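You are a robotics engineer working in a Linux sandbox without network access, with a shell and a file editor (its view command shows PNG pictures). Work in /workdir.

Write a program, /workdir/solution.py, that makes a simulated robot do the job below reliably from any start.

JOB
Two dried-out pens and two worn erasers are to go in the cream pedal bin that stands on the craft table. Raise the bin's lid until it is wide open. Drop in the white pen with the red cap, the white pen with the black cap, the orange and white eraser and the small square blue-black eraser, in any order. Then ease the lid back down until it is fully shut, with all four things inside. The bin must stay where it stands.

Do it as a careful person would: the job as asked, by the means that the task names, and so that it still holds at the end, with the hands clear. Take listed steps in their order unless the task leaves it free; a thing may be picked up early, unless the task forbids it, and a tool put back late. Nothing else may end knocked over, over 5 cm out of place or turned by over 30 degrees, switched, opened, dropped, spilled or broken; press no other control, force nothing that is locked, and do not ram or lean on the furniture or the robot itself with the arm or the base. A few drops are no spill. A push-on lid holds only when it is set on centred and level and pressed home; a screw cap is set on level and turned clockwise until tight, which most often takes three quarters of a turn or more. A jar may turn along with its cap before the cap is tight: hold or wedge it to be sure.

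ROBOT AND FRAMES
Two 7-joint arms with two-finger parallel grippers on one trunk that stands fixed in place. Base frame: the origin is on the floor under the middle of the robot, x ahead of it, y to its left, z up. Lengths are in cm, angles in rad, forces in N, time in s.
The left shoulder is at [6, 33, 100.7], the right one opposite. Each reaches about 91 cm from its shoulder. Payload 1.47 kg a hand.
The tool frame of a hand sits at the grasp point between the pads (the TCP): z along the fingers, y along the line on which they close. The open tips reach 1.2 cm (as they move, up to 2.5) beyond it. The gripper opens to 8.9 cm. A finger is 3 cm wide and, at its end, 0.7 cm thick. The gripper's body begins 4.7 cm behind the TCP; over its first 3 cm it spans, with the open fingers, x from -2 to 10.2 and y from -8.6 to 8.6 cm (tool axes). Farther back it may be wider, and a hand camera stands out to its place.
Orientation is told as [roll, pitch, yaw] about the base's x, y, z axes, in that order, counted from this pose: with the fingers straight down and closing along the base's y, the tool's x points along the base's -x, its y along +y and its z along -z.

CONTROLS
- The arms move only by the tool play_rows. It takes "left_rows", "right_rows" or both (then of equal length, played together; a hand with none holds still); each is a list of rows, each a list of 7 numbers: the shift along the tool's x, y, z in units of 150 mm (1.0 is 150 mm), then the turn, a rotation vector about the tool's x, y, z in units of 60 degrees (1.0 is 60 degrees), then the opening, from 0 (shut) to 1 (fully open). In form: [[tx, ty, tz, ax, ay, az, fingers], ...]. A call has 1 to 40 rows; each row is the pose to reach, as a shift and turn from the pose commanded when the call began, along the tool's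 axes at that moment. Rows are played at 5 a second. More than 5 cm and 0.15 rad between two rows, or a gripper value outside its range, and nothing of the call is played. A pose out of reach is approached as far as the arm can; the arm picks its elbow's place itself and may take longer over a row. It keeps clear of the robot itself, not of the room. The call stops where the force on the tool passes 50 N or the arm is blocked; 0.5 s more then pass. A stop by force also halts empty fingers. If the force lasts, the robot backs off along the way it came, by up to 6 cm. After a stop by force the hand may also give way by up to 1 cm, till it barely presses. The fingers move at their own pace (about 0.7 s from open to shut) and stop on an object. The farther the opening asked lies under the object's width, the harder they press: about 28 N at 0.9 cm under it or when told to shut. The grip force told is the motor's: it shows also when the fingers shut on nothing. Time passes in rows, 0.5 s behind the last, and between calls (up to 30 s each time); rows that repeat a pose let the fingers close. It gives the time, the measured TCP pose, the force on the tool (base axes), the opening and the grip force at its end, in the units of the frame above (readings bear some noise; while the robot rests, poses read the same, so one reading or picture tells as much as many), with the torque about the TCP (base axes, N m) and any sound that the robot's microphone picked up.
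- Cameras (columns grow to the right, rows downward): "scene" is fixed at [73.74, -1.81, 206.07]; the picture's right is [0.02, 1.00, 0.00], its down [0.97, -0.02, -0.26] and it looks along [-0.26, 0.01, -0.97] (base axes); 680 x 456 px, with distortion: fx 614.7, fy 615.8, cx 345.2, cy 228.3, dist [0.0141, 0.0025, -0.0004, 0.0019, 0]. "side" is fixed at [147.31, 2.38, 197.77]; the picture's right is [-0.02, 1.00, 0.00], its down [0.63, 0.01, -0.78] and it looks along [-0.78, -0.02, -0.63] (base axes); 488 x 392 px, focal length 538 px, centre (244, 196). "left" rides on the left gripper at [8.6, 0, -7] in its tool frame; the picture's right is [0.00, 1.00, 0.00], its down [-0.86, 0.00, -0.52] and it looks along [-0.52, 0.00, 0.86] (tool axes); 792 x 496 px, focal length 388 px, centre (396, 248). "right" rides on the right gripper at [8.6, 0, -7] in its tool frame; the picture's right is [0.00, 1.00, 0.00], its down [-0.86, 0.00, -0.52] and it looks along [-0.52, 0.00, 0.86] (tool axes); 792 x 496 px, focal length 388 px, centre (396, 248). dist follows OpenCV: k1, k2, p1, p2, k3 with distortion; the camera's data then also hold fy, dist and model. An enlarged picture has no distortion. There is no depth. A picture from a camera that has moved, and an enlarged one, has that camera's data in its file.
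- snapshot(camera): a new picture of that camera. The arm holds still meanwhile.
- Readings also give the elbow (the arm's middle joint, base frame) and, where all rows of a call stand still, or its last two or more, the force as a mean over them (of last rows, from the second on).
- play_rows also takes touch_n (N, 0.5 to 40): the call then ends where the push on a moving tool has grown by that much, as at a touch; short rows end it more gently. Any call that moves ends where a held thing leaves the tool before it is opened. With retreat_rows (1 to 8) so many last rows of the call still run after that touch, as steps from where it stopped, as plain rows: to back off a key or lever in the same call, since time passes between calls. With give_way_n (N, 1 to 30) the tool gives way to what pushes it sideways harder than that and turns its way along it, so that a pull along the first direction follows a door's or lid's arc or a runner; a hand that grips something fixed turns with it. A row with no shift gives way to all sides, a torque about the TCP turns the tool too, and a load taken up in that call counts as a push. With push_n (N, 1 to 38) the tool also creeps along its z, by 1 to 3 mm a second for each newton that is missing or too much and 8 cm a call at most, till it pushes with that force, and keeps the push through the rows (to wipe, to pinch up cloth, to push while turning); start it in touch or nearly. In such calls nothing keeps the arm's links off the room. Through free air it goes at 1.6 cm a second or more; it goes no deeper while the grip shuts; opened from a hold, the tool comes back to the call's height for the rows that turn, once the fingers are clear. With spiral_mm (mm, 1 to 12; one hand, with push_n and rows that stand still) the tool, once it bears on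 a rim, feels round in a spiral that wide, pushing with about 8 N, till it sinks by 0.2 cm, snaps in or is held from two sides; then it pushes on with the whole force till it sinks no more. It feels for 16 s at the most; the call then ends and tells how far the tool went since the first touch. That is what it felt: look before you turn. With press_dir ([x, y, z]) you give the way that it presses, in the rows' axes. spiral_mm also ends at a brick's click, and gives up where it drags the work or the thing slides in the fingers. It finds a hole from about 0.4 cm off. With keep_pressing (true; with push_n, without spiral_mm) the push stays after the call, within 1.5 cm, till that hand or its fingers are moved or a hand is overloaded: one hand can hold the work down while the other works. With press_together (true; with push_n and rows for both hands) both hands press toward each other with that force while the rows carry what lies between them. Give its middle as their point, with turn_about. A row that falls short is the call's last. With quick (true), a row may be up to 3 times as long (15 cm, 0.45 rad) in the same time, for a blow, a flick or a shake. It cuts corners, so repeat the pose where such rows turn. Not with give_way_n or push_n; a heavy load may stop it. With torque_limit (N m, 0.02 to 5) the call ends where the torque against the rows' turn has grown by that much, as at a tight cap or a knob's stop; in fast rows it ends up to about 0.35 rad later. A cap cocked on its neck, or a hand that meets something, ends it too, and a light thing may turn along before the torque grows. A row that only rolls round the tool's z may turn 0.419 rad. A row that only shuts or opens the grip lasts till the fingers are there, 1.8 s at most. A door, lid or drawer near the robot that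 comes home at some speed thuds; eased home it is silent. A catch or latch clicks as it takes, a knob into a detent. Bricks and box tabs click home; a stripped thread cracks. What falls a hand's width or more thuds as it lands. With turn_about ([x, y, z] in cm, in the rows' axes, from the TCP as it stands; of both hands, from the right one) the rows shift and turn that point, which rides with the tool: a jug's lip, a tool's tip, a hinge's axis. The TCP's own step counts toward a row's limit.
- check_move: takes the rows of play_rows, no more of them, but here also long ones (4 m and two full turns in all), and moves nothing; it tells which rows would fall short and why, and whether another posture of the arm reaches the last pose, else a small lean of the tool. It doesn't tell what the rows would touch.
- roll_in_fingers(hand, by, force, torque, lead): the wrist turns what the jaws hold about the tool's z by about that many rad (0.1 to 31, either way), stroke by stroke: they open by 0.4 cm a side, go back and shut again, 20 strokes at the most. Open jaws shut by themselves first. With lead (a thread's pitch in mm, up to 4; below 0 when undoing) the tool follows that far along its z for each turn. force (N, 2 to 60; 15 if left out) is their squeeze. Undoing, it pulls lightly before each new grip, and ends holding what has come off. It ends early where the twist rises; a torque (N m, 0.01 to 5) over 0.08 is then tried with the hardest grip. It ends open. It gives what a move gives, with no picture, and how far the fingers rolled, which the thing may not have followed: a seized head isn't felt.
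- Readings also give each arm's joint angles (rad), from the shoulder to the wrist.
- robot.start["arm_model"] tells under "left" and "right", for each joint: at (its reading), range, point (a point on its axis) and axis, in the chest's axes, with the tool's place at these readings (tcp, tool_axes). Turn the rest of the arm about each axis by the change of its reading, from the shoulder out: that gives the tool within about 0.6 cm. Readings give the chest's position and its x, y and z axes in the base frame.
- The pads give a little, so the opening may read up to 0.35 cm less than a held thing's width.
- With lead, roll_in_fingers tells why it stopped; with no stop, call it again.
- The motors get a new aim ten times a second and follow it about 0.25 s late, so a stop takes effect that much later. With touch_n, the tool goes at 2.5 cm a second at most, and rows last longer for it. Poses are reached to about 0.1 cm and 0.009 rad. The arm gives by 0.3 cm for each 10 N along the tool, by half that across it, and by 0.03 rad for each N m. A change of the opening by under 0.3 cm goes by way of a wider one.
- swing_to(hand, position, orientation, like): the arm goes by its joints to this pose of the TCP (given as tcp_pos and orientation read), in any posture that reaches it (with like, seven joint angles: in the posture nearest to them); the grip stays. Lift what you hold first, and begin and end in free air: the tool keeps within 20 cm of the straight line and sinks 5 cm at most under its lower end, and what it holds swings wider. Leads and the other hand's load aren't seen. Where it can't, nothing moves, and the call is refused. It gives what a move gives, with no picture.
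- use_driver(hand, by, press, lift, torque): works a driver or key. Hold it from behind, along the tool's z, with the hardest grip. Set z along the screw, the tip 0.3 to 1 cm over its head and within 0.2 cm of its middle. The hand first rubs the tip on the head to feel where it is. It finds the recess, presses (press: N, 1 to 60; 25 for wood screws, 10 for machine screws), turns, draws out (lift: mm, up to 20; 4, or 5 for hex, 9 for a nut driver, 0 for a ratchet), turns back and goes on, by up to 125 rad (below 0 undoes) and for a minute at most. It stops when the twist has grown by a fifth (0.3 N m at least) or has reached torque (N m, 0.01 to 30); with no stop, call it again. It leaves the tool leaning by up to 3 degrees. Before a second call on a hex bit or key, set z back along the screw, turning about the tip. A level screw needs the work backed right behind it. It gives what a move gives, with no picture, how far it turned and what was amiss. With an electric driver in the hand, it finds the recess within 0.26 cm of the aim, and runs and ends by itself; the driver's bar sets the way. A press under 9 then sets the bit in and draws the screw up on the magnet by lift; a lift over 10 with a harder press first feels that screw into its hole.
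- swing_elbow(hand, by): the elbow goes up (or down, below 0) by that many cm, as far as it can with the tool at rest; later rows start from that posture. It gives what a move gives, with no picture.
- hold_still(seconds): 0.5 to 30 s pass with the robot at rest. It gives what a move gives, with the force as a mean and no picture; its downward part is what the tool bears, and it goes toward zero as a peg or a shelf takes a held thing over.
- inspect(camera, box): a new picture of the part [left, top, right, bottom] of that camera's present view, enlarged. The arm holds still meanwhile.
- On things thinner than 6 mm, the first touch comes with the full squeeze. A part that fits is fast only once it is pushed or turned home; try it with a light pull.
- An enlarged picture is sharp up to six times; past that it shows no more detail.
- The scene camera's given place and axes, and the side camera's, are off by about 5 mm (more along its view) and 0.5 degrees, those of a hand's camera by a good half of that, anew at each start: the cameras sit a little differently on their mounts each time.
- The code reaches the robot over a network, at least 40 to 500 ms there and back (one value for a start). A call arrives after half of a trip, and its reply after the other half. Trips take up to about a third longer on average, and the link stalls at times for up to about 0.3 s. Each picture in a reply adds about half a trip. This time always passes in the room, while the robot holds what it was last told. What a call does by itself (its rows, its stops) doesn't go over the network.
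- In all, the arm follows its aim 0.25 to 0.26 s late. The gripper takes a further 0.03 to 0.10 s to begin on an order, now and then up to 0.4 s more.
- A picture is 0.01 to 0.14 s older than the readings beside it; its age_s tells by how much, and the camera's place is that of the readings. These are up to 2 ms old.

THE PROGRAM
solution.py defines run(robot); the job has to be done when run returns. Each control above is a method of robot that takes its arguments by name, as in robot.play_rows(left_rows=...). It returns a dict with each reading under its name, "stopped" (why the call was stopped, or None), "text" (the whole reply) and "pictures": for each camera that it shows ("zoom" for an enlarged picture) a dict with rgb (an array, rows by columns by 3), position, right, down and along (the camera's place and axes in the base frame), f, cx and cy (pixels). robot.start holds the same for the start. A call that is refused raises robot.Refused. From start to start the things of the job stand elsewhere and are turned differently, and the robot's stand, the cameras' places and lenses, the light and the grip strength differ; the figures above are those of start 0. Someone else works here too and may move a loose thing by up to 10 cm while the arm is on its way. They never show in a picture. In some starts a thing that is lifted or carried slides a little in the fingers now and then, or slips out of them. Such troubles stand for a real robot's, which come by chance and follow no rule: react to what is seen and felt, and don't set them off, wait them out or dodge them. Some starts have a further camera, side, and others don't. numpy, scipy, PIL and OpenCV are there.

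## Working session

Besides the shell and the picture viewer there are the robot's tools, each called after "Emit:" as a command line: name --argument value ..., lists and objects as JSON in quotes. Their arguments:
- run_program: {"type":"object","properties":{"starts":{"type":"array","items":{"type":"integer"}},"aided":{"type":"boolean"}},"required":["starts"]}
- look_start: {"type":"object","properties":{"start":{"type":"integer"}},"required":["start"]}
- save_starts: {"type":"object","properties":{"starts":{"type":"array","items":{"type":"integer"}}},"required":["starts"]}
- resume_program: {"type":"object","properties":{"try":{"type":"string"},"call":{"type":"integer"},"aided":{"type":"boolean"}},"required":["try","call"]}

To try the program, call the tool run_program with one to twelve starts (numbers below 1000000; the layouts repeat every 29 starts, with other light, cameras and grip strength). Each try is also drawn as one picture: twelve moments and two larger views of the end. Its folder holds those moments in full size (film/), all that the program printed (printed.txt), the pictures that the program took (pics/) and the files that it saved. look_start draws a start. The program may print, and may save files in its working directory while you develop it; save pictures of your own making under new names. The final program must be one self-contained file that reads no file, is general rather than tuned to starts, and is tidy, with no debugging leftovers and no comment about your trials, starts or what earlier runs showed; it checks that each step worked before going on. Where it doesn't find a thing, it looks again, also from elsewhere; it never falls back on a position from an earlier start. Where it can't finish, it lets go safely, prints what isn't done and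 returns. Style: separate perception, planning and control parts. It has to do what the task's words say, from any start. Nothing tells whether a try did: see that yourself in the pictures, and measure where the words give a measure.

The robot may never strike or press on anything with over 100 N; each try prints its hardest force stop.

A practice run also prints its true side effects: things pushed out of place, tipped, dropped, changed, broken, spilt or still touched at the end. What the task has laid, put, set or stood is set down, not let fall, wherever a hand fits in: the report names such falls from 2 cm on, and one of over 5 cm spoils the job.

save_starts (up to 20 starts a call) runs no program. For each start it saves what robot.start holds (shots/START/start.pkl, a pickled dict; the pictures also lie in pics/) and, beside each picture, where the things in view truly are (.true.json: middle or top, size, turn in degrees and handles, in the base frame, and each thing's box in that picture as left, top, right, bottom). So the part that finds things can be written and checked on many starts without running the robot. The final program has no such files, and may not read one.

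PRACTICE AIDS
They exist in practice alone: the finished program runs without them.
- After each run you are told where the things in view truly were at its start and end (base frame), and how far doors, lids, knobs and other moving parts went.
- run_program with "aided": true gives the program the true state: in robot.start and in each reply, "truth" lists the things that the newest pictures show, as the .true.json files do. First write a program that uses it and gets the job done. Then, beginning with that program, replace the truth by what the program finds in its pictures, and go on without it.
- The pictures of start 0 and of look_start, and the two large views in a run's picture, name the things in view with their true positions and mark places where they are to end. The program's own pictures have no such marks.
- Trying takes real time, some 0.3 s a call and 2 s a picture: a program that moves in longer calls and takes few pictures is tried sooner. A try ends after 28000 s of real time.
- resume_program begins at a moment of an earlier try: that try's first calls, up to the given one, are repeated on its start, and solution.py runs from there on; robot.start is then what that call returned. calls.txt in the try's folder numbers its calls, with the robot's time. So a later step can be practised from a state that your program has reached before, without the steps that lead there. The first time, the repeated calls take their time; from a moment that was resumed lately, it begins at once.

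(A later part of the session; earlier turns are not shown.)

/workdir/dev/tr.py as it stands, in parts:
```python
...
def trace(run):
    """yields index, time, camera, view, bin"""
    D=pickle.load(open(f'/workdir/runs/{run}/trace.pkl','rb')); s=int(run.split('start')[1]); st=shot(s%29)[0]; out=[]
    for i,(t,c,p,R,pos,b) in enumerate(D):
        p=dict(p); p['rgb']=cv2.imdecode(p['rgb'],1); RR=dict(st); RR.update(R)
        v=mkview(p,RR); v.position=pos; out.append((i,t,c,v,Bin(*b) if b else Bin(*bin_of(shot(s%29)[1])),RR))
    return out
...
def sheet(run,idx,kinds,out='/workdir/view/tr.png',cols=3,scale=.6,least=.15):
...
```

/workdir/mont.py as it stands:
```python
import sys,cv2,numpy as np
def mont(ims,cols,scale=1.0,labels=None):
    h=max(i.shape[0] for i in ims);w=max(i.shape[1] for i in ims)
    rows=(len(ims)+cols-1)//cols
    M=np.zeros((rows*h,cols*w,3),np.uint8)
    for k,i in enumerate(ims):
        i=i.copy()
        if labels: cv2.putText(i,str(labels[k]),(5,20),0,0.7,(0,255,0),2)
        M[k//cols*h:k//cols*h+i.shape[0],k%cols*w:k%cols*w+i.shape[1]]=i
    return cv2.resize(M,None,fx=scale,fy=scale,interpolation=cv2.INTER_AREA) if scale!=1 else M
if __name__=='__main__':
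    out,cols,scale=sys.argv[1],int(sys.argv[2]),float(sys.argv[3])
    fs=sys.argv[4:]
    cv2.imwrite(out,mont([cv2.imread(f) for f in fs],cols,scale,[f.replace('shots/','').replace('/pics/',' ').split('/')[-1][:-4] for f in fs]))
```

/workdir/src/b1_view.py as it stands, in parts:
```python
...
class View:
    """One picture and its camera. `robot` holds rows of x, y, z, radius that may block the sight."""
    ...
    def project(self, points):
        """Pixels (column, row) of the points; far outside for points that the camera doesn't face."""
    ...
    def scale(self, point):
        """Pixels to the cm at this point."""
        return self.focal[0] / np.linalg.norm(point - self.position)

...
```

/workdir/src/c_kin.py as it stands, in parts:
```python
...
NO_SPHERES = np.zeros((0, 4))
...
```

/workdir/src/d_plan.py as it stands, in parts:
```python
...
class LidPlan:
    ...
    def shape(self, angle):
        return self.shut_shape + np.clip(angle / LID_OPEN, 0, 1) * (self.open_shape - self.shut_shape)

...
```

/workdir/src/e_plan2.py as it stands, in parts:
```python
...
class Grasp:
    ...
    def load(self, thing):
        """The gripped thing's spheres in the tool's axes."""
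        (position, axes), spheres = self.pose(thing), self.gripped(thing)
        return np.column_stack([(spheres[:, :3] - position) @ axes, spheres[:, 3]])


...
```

Emit:
run_program --starts '[294,302,311,317,303,290,299,306]'

```text
start 294: the program ran to its end; ended at 697 s after 235 calls; force stops 0; side effects: none; picture: runs/047_start294/film.png
truly, at the start (base frame, cm): pedal bin lid middle [51.1, -0.5, 112.3], turned to -0.0 degrees (shut 0.0, open 94.0); eraser middle [41.4, 34.3, 76.6], turned 127.0 degrees; pedal bin middle [51.1, -0.4, 93.2], turned 0.0 degrees; navy eraser block middle [42.6, -19.9, 76.6], turned -39.0 degrees; black fine liner middle [32.1, -24.7, 76.6], turned 0.0 degrees; red fine liner middle [31.0, 26.4, 76.6], turned 0.0 degrees
truly, at the end (base frame, cm): pedal bin lid middle [51.1, -0.5, 112.3], turned to -0.0 degrees (shut 0.0, open 94.0); eraser middle [50.6, -1.6, 79.7], turned 118.0 degrees; pedal bin middle [51.1, -0.4, 93.2], turned 0.0 degrees; navy eraser block middle [54.8, 2.5, 79.0], turned -131.0 degrees; black fine liner middle [47.6, 0.4, 79.6], turned 3.0 degrees
truly, parts that move: pedal bin lid turns from 0 (shut) to 94 (open) degrees: -0 at the start, -0 to 94 on the way, -0 at the end; pedal turns from 0 (shut) to 6 (open) degrees: -0 at the start, -0 to -0 on the way, -0 at the end; stamping platform lid turns from 0 (shut) to 115 (open) degrees: -0.2 at the start, -0.2 to -0.2 on the way, -0.2 at the end; heat tool switch slides from 0 (shut) to 8 (open) mm: 0 at the start, 0 to 0 on the way, 0 at the end; stamp cleaner pump slides from 0 (shut) to 6 (open) mm: -0 at the start, -0 to -0 on the way, -0 at the end
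L(51,-9) L(51,-9) BIN 51.26 -0.22 yaw 270.3 (+90: 0.3) n=6 
ARC left c0.9 0>94 t=64 seen 94 AFAR 
red ca t=78 (31.1 26.8 90 s1.00) 0.1/s1.00 0.1/s1.00 down0.1 r c4.9 q0[0,1,0,0,0] w1.11 R3.1^120 <thud> NOTRAVEL right The pen with the red cap has slipped out of the fingers.
NOTIN [31. 15. 76.] 
SLIP  the red cap at [ 31.  15. 110.] notgained AFAR 
red ca t=141 (38.6 14.4 65 s0.99) 0.8/s1.00 0.9/s0.99 down0.1 l c7.2 q0[0,4,0,0,0] w1.11 R3.1^122 
  NOTARR t=193 left the held thing left th [-0.1  0.  -0. ] [0.4, 0.4, -0.5] w0.00 <thud> NOTRAVEL left The pen with the red cap has slipped out of the fingers.
NOTIN [36. 20. 76.] notgained AFAR 
red ca t=198 (38.8 17.9 72 s0.98) 0.8/s1.00 0.8/s0.99 down0.1 l c7.1 q0[0,-2,1,0,0] w1.10 R3.2^122 g <thud> 
black  t=276 (33.1 -24.9 90 s0.99) (32.2 -24.0 89 s0.98) (32.2 -24.0 90 s0.81) down0.1 l c3.1 q0[0,0,0,0,0] w1.11 <thud> The pen with the black cap has slipped out of the fingers.
NOTIN [ 32. -24.  76.] 
SLIP he black cap at [ 32. -24.  97.] notgained AFAR 
black  t=309 (28.9 -25.2 94 s0.99) (27.8 -24.6 94 s1.00) (27.8 -24.7 94 s1.00) down0.1 l c3.7 q0[0,0,0,0,0] w1.10 R0.7^118 g <thud> 
orange t=380 (41.6 33.6 126 s1.00) (41.4 34.6 127 s0.99) (41.4 34.6 127 s0.96) down0.1 l c4.9 q0[0,0,0,0,0] w2.22 R2.0^128 
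  NOTARR t=427 left the held thing left th [-17.4  16.6 -18.8] [-0.6, -0.5, 1.6] w0.00 <thud> NOTRAVEL left The orange and white eraser has slipped out of the fingers.
NOTIN [33. 20. 76.] 
SLIP white eraser at [ 33.  20. 109.] notgained AFAR 
orange t=433 (40.5 26.4 129 s1.00) 0.9/s1.00 0.8/s1.00 down0.0 r c5.5 q1[0,3,0,0,0] w6.17 R1.7^120 g <thud> 
blue-b t=507 (43.5 -20.3 52 s0.78) 0.9/s0.79 0.9/s0.80 down0.1 r c2.9 q0[0,0,0,0,0] w2.79 R0.7^117 <thud> NOTRAVEL right The blue-black eraser has slipped out of the fingers.
NOTIN [ 51. -24.  76.] 
SLIP black eraser at [ 51. -24.  97.] notgained AFAR 
blue-b t=556 (49.4 -24.7 28 s0.80) (48.5 -24.2 26 s0.66) (48.5 -24.0 25 s0.79) down0.1 r c2.0 q1[0,0,0,0,0] w2.85 <thud> The blue-black eraser has slipped out of the fingers.

  NOTARR t=585 right the held thing left th [ 0. -0.  0.] [0.4, -0.3, 0.1] w0.00 NOTIN [ 48. -24.  76.] notgained AFAR 
blue-b t=589 (53.2 -26.3 37 s0.79) 0.7/s0.88 0.7/s0.84 down0.0 r c1.9 q0[0,0,0,0,0] w2.81 R0.4^119 g <thud> 
  NOTARR t=641 left None [ 0.3  0.3 -0.4] [0.2, -0.9, -0.4] w0.00 
ARC left c0.7 94>0 t=685 seen 0 Done: all four things are in the bin and its lid is shut.
cpu 202 t 696

start 302: the program ran to its end; ended at 639 s after 204 calls; force stops 0; side effects: none; picture: runs/047_start302/film.png
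truly, at the start (base frame, cm): pedal bin lid middle [54.4, -2.1, 112.3], turned to -0.0 degrees (shut 0.0, open 94.0); eraser middle [46.6, 25.5, 76.6], turned -134.0 degrees; pedal bin middle [54.4, -2.0, 93.2], turned -12.0 degrees; navy eraser block middle [43.1, -38.1, 76.6], turned 33.0 degrees; black fine liner middle [37.1, -29.7, 76.6], turned 0.0 degrees; red fine liner middle [36.0, 21.4, 76.6], turned 0.0 degrees
truly, at the end (base frame, cm): pedal bin lid middle [54.4, -2.1, 112.3], turned to -0.0 degrees (shut 0.0, open 94.0); eraser middle [53.5, -1.4, 79.7], turned -140.0 degrees; pedal bin middle [54.4, -2.0, 93.2], turned -12.0 degrees; navy eraser block middle [64.0, -3.8, 79.8], turned -164.0 degrees
truly, parts that move: pedal bin lid turns from 0 (shut) to 94 (open) degrees: -0 at the start, -0 to 94 on the way, -0 at the end; pedal turns from 0 (shut) to 6 (open) degrees: -0 at the start, -0 to -0 on the way, -0 at the end; heat tool switch slides from 0 (shut) to 8 (open) mm: 0 at the start, 0 to 0 on the way, 0 at the end; stamping platform lid turns from 0 (shut) to 115 (open) degrees: -0.2 at the start, -0.2 to -0.2 on the way, -0.2 at the end
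L(52,-10) L(53,-10) BIN 54.49 -1.85 yaw 257.8 (+90: -12.2) n=6 
ARC left c0.8 0>94 t=65 seen 94 AFAR 
red ca t=79 (35.9 21.3 90 s1.00) 0.6/s1.00 0.5/s1.00 down0.1 r c3.5 q0[0,0,0,0,0] w1.12 <thud> The pen with the red cap has slipped out of the fingers.
NOTIN [36. 22. 76.] 
SLIP  the red cap at [36. 22. 94.] notgained AFAR 
red ca t=137 (41.5 18.8 116 s0.69) 0.6/s1.00 0.7/s0.90 down0.2 r c6.3 q0[0,-1,3,0,1] w1.13 R2.4^120 g <thud> 
black  t=208 (36.8 -29.1 90 s0.99) 0.4/s1.00 0.5/s1.00 down0.1 r c2.8 q0[0,0,0,0,0] w1.07 R0.8^120 <thud> NOTRAVEL right The pen with the black cap has slipped out of the fingers.
NOTIN [ 61. -19.  76.] 
SLIP he black cap at [ 61. -19. 118.] notgained AFAR 
black  t=244 (55.7 -26.6 31 s1.00) 0.6/s1.00 0.5/s0.99 down0.2 r c1.9 q0[0,0,0,0,0] w1.07 R0.5^119 g <thud> 
orange t=299 (46.1 25.9 -136 s0.76) 0.8/s1.00 0.7/s0.98 down0.2 l c4.1 q0[0,0,0,0,0] NOGRIP AFAR 
orange t=346 (43.2 31.0 -132 s0.90) 0.8/s1.00 0.7/s1.00 down0.1 r c4.6 q0[0,2,0,0,0] w2.17 The orange and white eraser has slipped out of the fingers.
NOTIN [42. 29. 76.] 
SLIP white eraser at [42. 29. 90.] notgained AFAR 
orange t=408 (42.5 30.2 -136 s0.94) 0.9/s0.99 0.8/s0.99 down0.1 r c4.8 q0[0,5,0,0,0] w2.22 R1.4^119 g <thud> 
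blue-b t=488 (42.8 -37.9 31 s0.86) 0.2/s0.70 0.2/s0.93 down0.1 r c2.2 q1[0,0,0,0,0] w2.78 R0.5^118 <thud> NOTRAVEL right The blue-black eraser has slipped out of the fingers.
NOTIN [ 54. -19.  76.] 
SLIP black eraser at [ 54. -19. 118.] notgained AFAR 
blue-b t=524 (49.3 -29.4 84 s0.65 EDGE) (49.6 -29.3 84 s0.67 EDGE) (49.6 -29.2 83 s0.71 EDGE) down0.1 r c2.2 q0[0,0,0,0,0] w1.19 R0.4^116 g <thud> 
ARC left c0.6 94>0 t=625 seen 0 Done: all four things are in the bin and its lid is shut.
cpu 173 t 638

start 311: the program ran to its end; ended at 511 s after 149 calls; force stops 0; side effects: none; picture: runs/047_start311/film.png
truly, at the start (base frame, cm): pedal bin lid middle [52.9, 5.8, 112.3], turned to -0.0 degrees (shut 0.0, open 94.0); eraser middle [45.8, 41.6, 76.6], turned 58.0 degrees; pedal bin middle [52.9, 5.7, 93.2], turned -173.0 degrees; navy eraser block middle [43.7, -23.3, 76.6], turned 13.0 degrees; black fine liner middle [37.1, -19.7, 76.6], turned 0.0 degrees; red fine liner middle [36.0, 31.4, 76.6], turned 0.0 degrees
truly, at the end (base frame, cm): pedal bin lid middle [52.9, 5.8, 112.3], turned to -0.0 degrees (shut 0.0, open 94.0); pedal bin middle [52.9, 5.7, 93.2], turned -173.0 degrees; navy eraser block middle [52.6, 7.0, 81.3], turned 84.0 degrees
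truly, parts that move: pedal bin lid turns from 0 (shut) to 94 (open) degrees: -0 at the start, -0 to 94 on the way, -0 at the end; pedal turns from 0 (shut) to 6 (open) degrees: -0 at the start, -0 to -0 on the way, -0 at the end; heat tool switch slides from 0 (shut) to 8 (open) mm: 0 at the start, 0 to 0 on the way, 0 at the end; stamping platform lid turns from 0 (shut) to 115 (open) degrees: -0.2 at the start, -0.2 to -0.2 on the way, -0.2 at the end; stamp cleaner pump slides from 0 (shut) to 6 (open) mm: -0 at the start, -0 to -0 on the way, -0 at the end
L(52,14) L(52,14) L(52,14) BIN 52.91 5.62 yaw 97.5 (+90: -172.5) n=7 
ARC right c0.9 0>94 t=80 seen 95 AFAR 
red ca t=104 (36.0 31.7 90 s1.00) 0.1/s1.00 0.1/s0.91 down0.2 l c2.8 q0[0,0,0,0,0] w1.15 R0.7^121 g <thud> The pen with the red cap has slipped out of the fingers.
NOTIN [53.  6. 76.] 
SLIP  the red cap at [ 53.   6. 106.] GAINED 
black  t=164 (37.3 -19.1 89 s1.00) 0.4/s1.00 0.3/s1.00 down0.1 l c5.8 q0[0,4,0,0,0] w1.13 R2.9^119 g <thud> 
SLIP he black cap at [ 53.   6. 111.] 
orange t=245 (46.0 41.8 58 s0.92) 0.3/s0.99 0.2/s0.96 down0.1 l c2.5 q0[0,0,0,0,0] w2.21 R0.6^119 <thud> NOTRAVEL left The orange and white eraser has slipped out of the fingers.
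NOTIN [51.  7. 76.] 
SLIP white eraser at [ 51.   7. 116.] GAINED 
blue-b t=293 (43.8 -23.4 14 s0.66) 0.2/s0.92 0.2/s0.88 down0.1 l c5.6 q0[0,-3,0,0,0] NOGRIP AFAR 
blue-b t=357 (38.3 -23.3 1 s0.82) 0.5/s0.87 0.6/s0.89 down0.0 l c4.3 q0[0,0,0,0,0] w2.79 R2.4^119 g <thud> 
SLIP black eraser at [ 53.   7. 115.] 
ARC right c0.7 94>0 t=495 seen 0 Done: all four things are in the bin and its lid is shut.
cpu 125 t 510

start 317: the program ran to its end; ended at 964 s after 321 calls; force stops 0; side effects: none; picture: runs/047_start317/film.png
truly, at the start (base frame, cm): pedal bin lid middle [58.9, 2.7, 112.3], turned to -0.0 degrees (shut 0.0, open 94.0); eraser middle [50.6, 28.5, 76.6], turned -15.0 degrees; pedal bin middle [58.9, 2.8, 93.2], turned -3.0 degrees; navy eraser block middle [36.6, -7.1, 76.6], turned -4.0 degrees; black fine liner middle [42.1, -19.7, 76.6], turned 0.0 degrees; red fine liner middle [41.0, 31.4, 76.6], turned 0.0 degrees
truly, at the end (base frame, cm): pedal bin lid middle [58.9, 2.7, 112.3], turned to -0.0 degrees (shut 0.0, open 94.0); pedal bin middle [58.9, 2.8, 93.2], turned -4.0 degrees; navy eraser block middle [36.6, -7.1, 76.6], turned -4.0 degrees
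truly, parts that move: pedal bin lid turns from 0 (shut) to 94 (open) degrees: -0 at the start, -0 to 94 on the way, -0 at the end; pedal turns from 0 (shut) to 6 (open) degrees: -0 at the start, -0 to -0 on the way, -0 at the end; stamping platform lid turns from 0 (shut) to 115 (open) degrees: -0.2 at the start, -0.2 to -0.2 on the way, -0.2 at the end; heat tool switch slides from 0 (shut) to 8 (open) mm: 0 at the start, 0 to 0 on the way, 0 at the end; stamp cleaner pump slides from 0 (shut) to 6 (open) mm: -0 at the start, -0 to -0 on the way, -0 at the end; seal press lever turns from 24 (shut) to 0 (open) degrees: 24 at the start, 24 to 24 on the way, 24 at the end; tag punch lever turns from 24 (shut) to 0 (open) degrees: 24 at the start, 24 to 24 on the way, 24 at the end; embossing machine crank turns from 0 (shut) to 360 (open) degrees: 0 at the start, 0 to 0 on the way, 0 at the end
L(58,-6) L(58,-6) BIN 58.71 2.74 yaw 266.4 (+90: -3.6) n=6 
ARC left c0.8 0>94 t=69 seen 95 AFAR 
red ca t=83 (41.2 31.6 90 s1.00) 0.4/s0.99 0.4/s0.87 down0.1 l c6.1 q0[0,2,0,0,0] w1.11 R2.7^120 <thud> NOTRAVEL left The pen with the red cap has slipped out of the fingers.
NOTIN [42. 21. 76.] 
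SLIP  the red cap at [ 42.  21. 105.] notgained AFAR 
red ca t=151 (43.2 25.2 88 s0.95) 0.6/s0.89 0.6/s0.81 down0.1 l c5.7 q0[0,-3,0,0,0] w1.12 R2.2^120 g <thud> 
black  t=215 (42.5 -19.5 89 s0.97) 0.7/s1.00 0.7/s1.00 down0.0 r c2.5 q0[0,0,0,0,0] w1.13 <thud> The pen with the black cap has slipped out of the fingers.
NOTIN [ 42. -20.  76.] 
SLIP he black cap at [ 42. -20.  96.] notgained AFAR 
black  t=253 (41.6 -20.5 90 s0.99) 0.7/s1.00 0.7/s0.92 down0.1 l c3.3 q0[0,0,0,0,0] w1.11 R1.0^121 g <thud> AFAR L(51,29) 
orange t=323 (50.5 28.4 -13 s0.98) 0.1/s0.94 0.1/s0.90 down0.1 l c6.0 q0[0,1,0,0,0] w2.17 
  NOTARR t=375 left the held thing left th [ 0. -0.  0.] [0.1, 0.2, 0.3] w0.02 The orange and white eraser has slipped out of the fingers.
NOTIN [48. 29. 76.] 
SLIP white eraser at [48. 29. 97.] notgained AFAR 
orange t=386 (48.3 27.3 -3 s0.53 EDGE) (48.9 28.6 -16 s0.94) r c5.9 q0[0,-4,0,0,0] NOGRIP 
orange t=424 (48.9 28.6 -16 s0.94) 0.3/s0.95 0.2/s0.94 down0.0 l c6.4 q0[0,0,0,0,0] w2.23 R2.9^125 g g g <thud> 
blue-b t=509 (37.1 -7.5 -6 s0.59) None r c3.1 q0[0,0,0,0,0] NOGRIP AFAR L(37,-7) L(37,-7) L(38,3) L(48,-15) L(48,21) L(69,-15) L(45,-46) L(69,21) NOPLAN plan_look L(80,3)X L(72,-46) L(45,46) L(72,46) 
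blue-b t=682 None AFAR L(37,-7) L(37,-7) L(38,3) L(48,-15) L(48,21) L(69,-15) L(45,-46) L(69,21) L(80,3) L(72,-46) L(45,46) L(72,46) 
blue-b t=873 None 
ARC left c0.7 94>0 t=944 seen 0 Not done: the blue-black eraser is not in the bin.
cpu 212 t 963

start 303: the program ran to its end; ended at 559 s after 216 calls; force stops 0; side effects: none; picture: runs/047_start303/film.png
truly, at the start (base frame, cm): pedal bin lid middle [49.8, -0.9, 112.3], turned to -0.0 degrees (shut 0.0, open 94.0); eraser middle [43.7, 31.2, 76.6], turned -63.0 degrees; pedal bin middle [49.8, -1.0, 93.2], turned -173.0 degrees; navy eraser block middle [35.5, -36.4, 76.6], turned 89.0 degrees; black fine liner middle [32.1, -24.7, 76.6], turned 0.0 degrees; red fine liner middle [31.0, 26.4, 76.6], turned 0.0 degrees
truly, at the end (base frame, cm): pedal bin lid middle [49.8, -0.9, 112.3], turned to -0.0 degrees (shut 0.0, open 94.0); eraser middle [48.1, 15.3, 81.0], turned -81.0 degrees; pedal bin middle [49.8, -1.0, 93.2], turned -173.0 degrees; navy eraser block middle [50.9, 0.8, 79.8], turned -49.0 degrees
truly, parts that move: pedal bin lid turns from 0 (shut) to 94 (open) degrees: -0 at the start, -0 to 94 on the way, -0 at the end; pedal turns from 0 (shut) to 6 (open) degrees: -0 at the start, -0 to 1.1 on the way, 0 at the end; stamping platform lid turns from 0 (shut) to 115 (open) degrees: -0.2 at the start, -0.2 to -0.2 on the way, -0.2 at the end; heat tool switch slides from 0 (shut) to 8 (open) mm: 0 at the start, 0 to 0 on the way, 0 at the end; stamp cleaner pump slides from 0 (shut) to 6 (open) mm: -0 at the start, -0 to -0 on the way, -0 at the end; seal press lever turns from 24 (shut) to 0 (open) degrees: 24 at the start, 24 to 24 on the way,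 24 at the end; embossing folder turns from 0 (shut) to 115 (open) degrees: -0 at the start, -0 to -0 on the way, -0 at the end; embossing machine bed slides from 0 (shut) to 235 (open) mm: 0 at the start, 0 to 0 on the way, 0 at the end
L(45,6) L(49,7) L(49,7) BIN 49.63 -1.01 yaw 96.4 (+90: -173.6) n=7 
ARC right c0.8 0>94 t=64 seen 94 AFAR 
red ca t=82 (31.1 26.8 90 s1.00) 0.3/s1.00 0.4/s1.00 down0.1 r c3.1 q0[0,0,0,0,0] w1.14 R0.9^119 <thud> NOTRAVEL right The pen with the red cap has slipped out of the fingers.
NOTIN [48.  7. 76.] 
SLIP  the red cap at [ 48.   7. 118.] notgained AFAR 
red ca t=128 (36.5 22.8 -95 s0.99) 0.4/s0.98 0.4/s0.89 down0.1 l c2.6 q0[0,0,0,0,0] w1.12 R0.7^119 g <thud> 
black  t=172 (31.8 -24.5 89 s1.00) 0.3/s1.00 0.3/s0.94 down0.2 l c4.3 q0[0,1,0,0,0] w1.12 The pen with the black cap has slipped out of the fingers.
NOTIN [ 32. -23.  76.] 
SLIP he black cap at [ 32. -23.  92.] notgained AFAR 
black  t=220 (31.2 -24.1 89 s1.00) 0.4/s1.00 0.4/s1.00 down0.1 l c4.6 q0[0,0,0,0,0] w1.11 R2.2^119 g <thud> 
orange t=291 (43.2 30.9 -62 s1.00) 0.4/s0.96 0.5/s0.97 down0.2 l c2.5 q0[0,0,0,0,0] w2.23 R0.6^119 <thud> <click> NOTRAVEL left The orange and white eraser has slipped out of the fingers.
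NOTIN [48. 10. 76.] 
SLIP white eraser at [ 48.  10. 118.] notgained AFAR L(39,17) L(60,17) L(29,-1) L(71,-1) L(39,-19) L(60,-19) L(45,46) L(72,46) L(45,-46) L(72,-46) 
orange t=415 None The orange and white eraser fell over the bin and shows nowhere on the table; it is taken to be inside.

blue-b t=423 (35.9 -36.2 0 s0.92) 0.5/s0.87 0.5/s0.93 down0.1 r c4.9 q1[0,0,0,0,0] w2.79 R1.6^118 g <thud> 
SLIP black eraser at [ 48.   1. 117.] 
ARC right c0.6 94>0 t=546 seen 0 Done: all four things are in the bin and its lid is shut.
cpu 110 t 559

start 290: the program ran to its end; ended at 790 s after 310 calls; force stops 0; side effects: none; picture: runs/047_start290/film.png
truly, at the start (base frame, cm): pedal bin lid middle [58.8, -0.7, 112.3], turned to -0.0 degrees (shut 0.0, open 94.0); eraser middle [51.3, 19.9, 76.6], turned -24.0 degrees; pedal bin middle [58.7, -0.7, 93.2], turned 103.0 degrees; navy eraser block middle [56.0, -28.4, 76.6], turned 63.0 degrees; black fine liner middle [47.1, -24.7, 76.6], turned 0.0 degrees; red fine liner middle [46.0, 26.4, 76.6], turned 0.0 degrees
truly, at the end (base frame, cm): pedal bin lid middle [58.8, -0.7, 112.3], turned to -0.0 degrees (shut 0.0, open 94.0); pedal bin middle [58.7, -0.7, 93.2], turned 103.0 degrees
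truly, parts that move: pedal bin lid turns from 0 (shut) to 94 (open) degrees: -0 at the start, -0 to 94 on the way, -0 at the end; pedal turns from 0 (shut) to 6 (open) degrees: -0 at the start, -0 to -0 on the way, -0 at the end; heat tool switch slides from 0 (shut) to 8 (open) mm: 0 at the start, 0 to 0 on the way, 0 at the end; embossing machine crank turns from 0 (shut) to 360 (open) degrees: 0 at the start, 0 to 0 on the way, 0 at the end; stamping platform lid turns from 0 (shut) to 115 (open) degrees: -0.2 at the start, -0.2 to -0.2 on the way, -0.2 at the end; stamp cleaner pump slides from 0 (shut) to 6 (open) mm: -0 at the start, -0 to -0 on the way, -0 at the end; embossing folder turns from 0 (shut) to 115 (open) degrees: -0 at the start, -0 to -0 on the way, -0 at the end; embossing machine bed slides from 0 (shut) to 235 (open) mm: 0 at the start, 0 to 0 on the way, 0 at the end
L(67,1) L(67,1) BIN 58.79 -0.73 yaw 12.7 (+90: 102.7) n=6 
ARC left c0.5 0>94 t=80 seen 93 AFAR 
red ca t=90 (46.1 26.7 90 s1.00) 0.0/s0.97 0.0/s0.86 down0.1 l c3.5 q0[-1,0,0,0,0] w1.12 <thud> The pen with the red cap has slipped out of the fingers.
NOTIN [46. 27. 76.] 
SLIP  the red cap at [46. 27. 97.] notgained AFAR 
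red ca t=147 (45.2 26.5 85 s1.00) (46.4 26.9 85 s1.00) (46.4 26.9 85 s1.00) down0.2 l c4.2 q0[0,0,0,0,0] w1.14 R1.1^121 g <thud> 
black  t=223 (46.3 -25.4 87 s0.76) (47.3 -24.5 88 s0.99) (47.3 -24.5 88 s0.96) down0.1 r c6.0 q0[0,1,0,0,0] w1.11 R0.9^121 g <thud> 
SLIP he black cap at [ 60.  -4. 117.] 
orange t=291 (51.6 19.9 -24 s1.00) 0.2/s1.00 0.3/s0.99 down0.1 l c3.1 q0[0,0,0,0,0] w2.20 R0.6^119 <thud> NOTRAVEL left The orange and white eraser has slipped out of the fingers.
NOTIN [63. 22. 76.] 
SLIP white eraser at [ 63.  21. 109.] notgained AFAR 
orange t=354 (57.6 19.5 -36 s0.98) (58.8 19.8 -37 s1.00) (58.7 19.9 -39 s0.99) down0.1 l c4.4 q0[0,4,0,0,0] w2.20 R0.6^119 g <thud> 
blue-b t=422 (55.2 -29.3 60 s0.62) (56.1 -28.3 61 s0.64) (56.1 -28.3 62 s0.75) down0.0 r c4.9 q1[0,0,0,0,0] w2.82 R0.5^117 <thud> NOTRAVEL right The blue-black eraser has slipped out of the fingers.
NOTIN [ 62. -19.  76.] 
SLIP black eraser at [ 62. -19. 112.] notgained AFAR L(62,-19) L(91,33) L(73,49) L(84,36) L(69,-19) L(48,-19) NOPLAN plan_look L(80,-1)X L(72,-46) L(38,-1) L(45,-46) L(69,17) L(48,17) L(72,46) L(45,46) 
blue-b t=631 None AFAR L(62,-19) L(89,-36) 
blue-b t=663 (88.5 -36.3 19 s0.72) 0.2/s0.75 0.2/s0.65 down0.1 r c15.1 q0[-9,-6,0,0,0] w3.81 R0.8^118 g g g <thud> 
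ARC left c0.6 94>0 t=776 seen 0 Done: all four things are in the bin and its lid is shut.
cpu 197 t 790

start 299: the program ran to its end; ended at 485 s after 165 calls; force stops 0; side effects: none; picture: runs/047_start299/film.png
truly, at the start (base frame, cm): pedal bin lid middle [51.8, -11.7, 112.3], turned to -0.0 degrees (shut 0.0, open 94.0); eraser middle [37.4, 33.4, 76.6], turned 83.0 degrees; pedal bin middle [51.8, -11.6, 93.2], turned -1.0 degrees; navy eraser block middle [38.5, -32.4, 76.6], turned 81.0 degrees; black fine liner middle [32.1, -24.7, 76.6], turned 0.0 degrees; red fine liner middle [31.0, 26.4, 76.6], turned 0.0 degrees
truly, at the end (base frame, cm): pedal bin lid middle [51.8, -11.7, 112.3], turned to -0.0 degrees (shut 0.0, open 94.0); eraser middle [55.9, -12.9, 79.6], turned -52.0 degrees; pedal bin middle [51.8, -11.6, 93.2], turned -2.0 degrees; navy eraser block middle [52.2, -13.0, 79.7], turned 39.0 degrees
truly, parts that move: pedal bin lid turns from 0 (shut) to 94 (open) degrees: -0 at the start, -0 to 94 on the way, -0 at the end; pedal turns from 0 (shut) to 6 (open) degrees: -0 at the start, -0 to -0 on the way, -0 at the end; stamp cleaner pump slides from 0 (shut) to 6 (open) mm: -0 at the start, -0 to -0 on the way, -0 at the end; heat tool switch slides from 0 (shut) to 8 (open) mm: 0 at the start, 0 to 0 on the way, 0 at the end; stamping platform lid turns from 0 (shut) to 115 (open) degrees: -0.2 at the start, -0.2 to -0.2 on the way, -0.2 at the end
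L(51,-20) L(51,-20) BIN 51.51 -11.48 yaw 268.6 (+90: -1.4) n=6 
ARC left c1.0 0>94 t=64 seen 95 AFAR 
red ca t=78 (30.9 26.7 90 s1.00) 0.3/s1.00 0.3/s1.00 down0.2 r c5.4 q0[0,0,0,0,0] w1.11 R3.2^119 g <thud> 
SLIP  the red cap at [ 51. -13. 113.] 
black  t=162 (32.0 -24.3 89 s1.00) 0.3/s1.00 0.3/s1.00 down0.1 r c3.0 q0[0,-1,0,0,0] w1.13 R0.7^120 g <thud> The pen with the black cap has slipped out of the fingers.
NOTIN [ 51. -13.  76.] 
SLIP he black cap at [ 51. -13. 111.] GAINED 
orange t=217 (37.3 33.5 83 s1.00) 0.3/s1.00 0.3/s1.00 down0.2 l c6.5 q1[0,0,0,0,0] w6.29 R1.6^118 <thud> NOTRAVEL left The orange and white eraser has slipped out of the fingers.
NOTIN [33.  8. 76.] 
SLIP white eraser at [ 33.   8. 101.] notgained AFAR L(33,8) 
orange t=290 (37.2 13.3 102 s1.00) 0.1/s0.97 0.2/s0.87 down0.1 l c4.9 q0[0,0,0,0,0] w2.18 R1.9^118 g <thud> 
blue-b t=373 (37.7 -32.3 80 s0.79) 0.5/s0.89 0.5/s0.88 down0.2 r c2.0 q0[0,0,0,0,0] w2.82 R0.6^118 g <thud> 
ARC left c0.9 94>0 t=472 seen 0 Done: all four things are in the bin and its lid is shut.
cpu 131 t 485

start 306: the program ran to its end; ended at 395 s after 154 calls; force stops 0; side effects: none; picture: runs/047_start306/film.png
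truly, at the start (base frame, cm): pedal bin lid middle [64.9, -5.0, 112.3], turned to -0.0 degrees (shut 0.0, open 94.0); eraser middle [46.6, 8.8, 76.6], turned 153.0 degrees; pedal bin middle [65.0, -5.0, 93.2], turned -90.0 degrees; navy eraser block middle [45.0, -13.6, 76.6], turned -72.0 degrees; black fine liner middle [47.1, -24.7, 76.6], turned 0.0 degrees; red fine liner middle [46.0, 26.4, 76.6], turned 0.0 degrees
truly, at the end (base frame, cm): pedal bin lid middle [64.9, -5.0, 112.3], turned to -0.0 degrees (shut 0.0, open 94.0); eraser middle [65.8, -1.3, 79.0], turned -120.0 degrees; pedal bin middle [65.0, -5.0, 93.2], turned -90.0 degrees; navy eraser block middle [66.4, -1.6, 80.1], turned -128.0 degrees
truly, parts that move: pedal bin lid turns from 0 (shut) to 94 (open) degrees: -0 at the start, -0 to 94 on the way, -0 at the end; pedal turns from 0 (shut) to 6 (open) degrees: -0 at the start, -0 to -0 on the way, -0 at the end; stamping platform lid turns from 0 (shut) to 115 (open) degrees: -0.2 at the start, -0.2 to -0.2 on the way, -0.2 at the end; heat tool switch slides from 0 (shut) to 8 (open) mm: 0 at the start, 0 to 0 on the way, 0 at the end; stamp cleaner pump slides from 0 (shut) to 6 (open) mm: -0 at the start, -0 to -0 on the way, -0 at the end
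L(56,-5) L(57,-5) BIN 65.17 -4.85 yaw 180.6 (+90: -89.4) n=6 
ARC right c7.4 0>94 t=66 seen 95 AFAR 
red ca t=82 (45.9 26.9 90 s1.00) 0.2/s1.00 0.3/s1.00 down0.1 r c3.3 q0[0,2,0,0,0] w1.13 R0.9^120 g <thud> 
SLIP  the red cap at [ 64.  -5. 114.] 
black  t=134 (47.1 -24.1 89 s1.00) 0.2/s1.00 0.1/s0.85 down0.1 r c3.2 q0[0,0,0,0,0] w1.14 R0.8^117 <thud> NOTRAVEL right The pen with the black cap has slipped out of the fingers.
NOTIN [63. -5. 76.] 
SLIP he black cap at [ 63.  -5. 116.] GAINED 
orange t=182 (46.7 9.2 146 s0.94) 0.3/s1.00 0.4/s0.99 down0.1 r c2.9 q0[0,0,0,0,0] w2.19 R1.0^119 <thud> NOTRAVEL right The orange and white eraser has slipped out of the fingers.
NOTIN [60. 16. 76.] 
SLIP white eraser at [ 60.  16. 111.] notgained AFAR 
orange t=220 (53.1 16.2 15 s0.94) 0.6/s0.98 0.5/s0.97 down0.1 r c3.3 q0[0,1,0,0,0] w2.22 R0.8^121 g <thud> 
blue-b t=272 (44.6 -13.7 21 s0.66) 0.3/s0.81 0.3/s0.85 down0.1 l c3.6 q0[0,0,0,0,0] w2.82 R0.8^118 g <thud> 
SLIP black eraser at [ 62.  -4. 117.] 
ARC right c7.1 94>0 t=380 seen 0 Done: all four things are in the bin and its lid is shut.
cpu 50 t 394
```

```bash
cd /workdir; cat > dev/tsheet.py <<'E'
"""tsheet.py RUN X Y T0 T1 : crops round a table point from the traced views"""
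from lib import *
import pickle
run,x,y,t0,t1=sys.argv[1],*map(float,sys.argv[2:6]); half=float(sys.argv[6]) if len(sys.argv)>6 else 9
D=pickle.load(open(f'/workdir/runs/{run}/trace.pkl','rb')); tiles=[]
for i,(t,cam,p,R,pos,b) in enumerate(D):
    if not t0<=t<=t1: continue
    p=dict(p); p['rgb']=cv2.imdecode(p['rgb'],1); v=View(p,NO_SPHERES); P=np.array([x,y,77.]); u=v.project(P); h,w=p['rgb'].shape[:2]
    if not(0<u[0]<w and 0<u[1]<h): continue
    r=half*v.scale(P); M=np.array([[140/r,0,140-u[0]*140/r],[0,140/r,140-u[1]*140/r]])
    im=cv2.warpAffine(p['rgb'][:,:,::-1].copy(),M,(280,280),flags=cv2.INTER_CUBIC); cv2.putText(im,'%d %s t%.0f'%(i,cam,t),(3,14),0,.5,(0,255,255),1); tiles.append(im)
tiles=tiles[:15]
while len(tiles)%5: tiles.append(0*tiles[0])
cv2.imwrite('/workdir/view/sheet.png',np.vstack([np.hstack(tiles[i:i+5]) for i in range(0,len(tiles),5)]))
E
cd dev; python tsheet.py 047_start317 36.6 -7.1 500 760; cp ../view/sheet.png ../view/sheet317.png; python tsheet.py 047_start303 48.1 15.3 320 420 14; cp ../view/sheet.png ../view/sheet303.png
```

```text
(no output)
```

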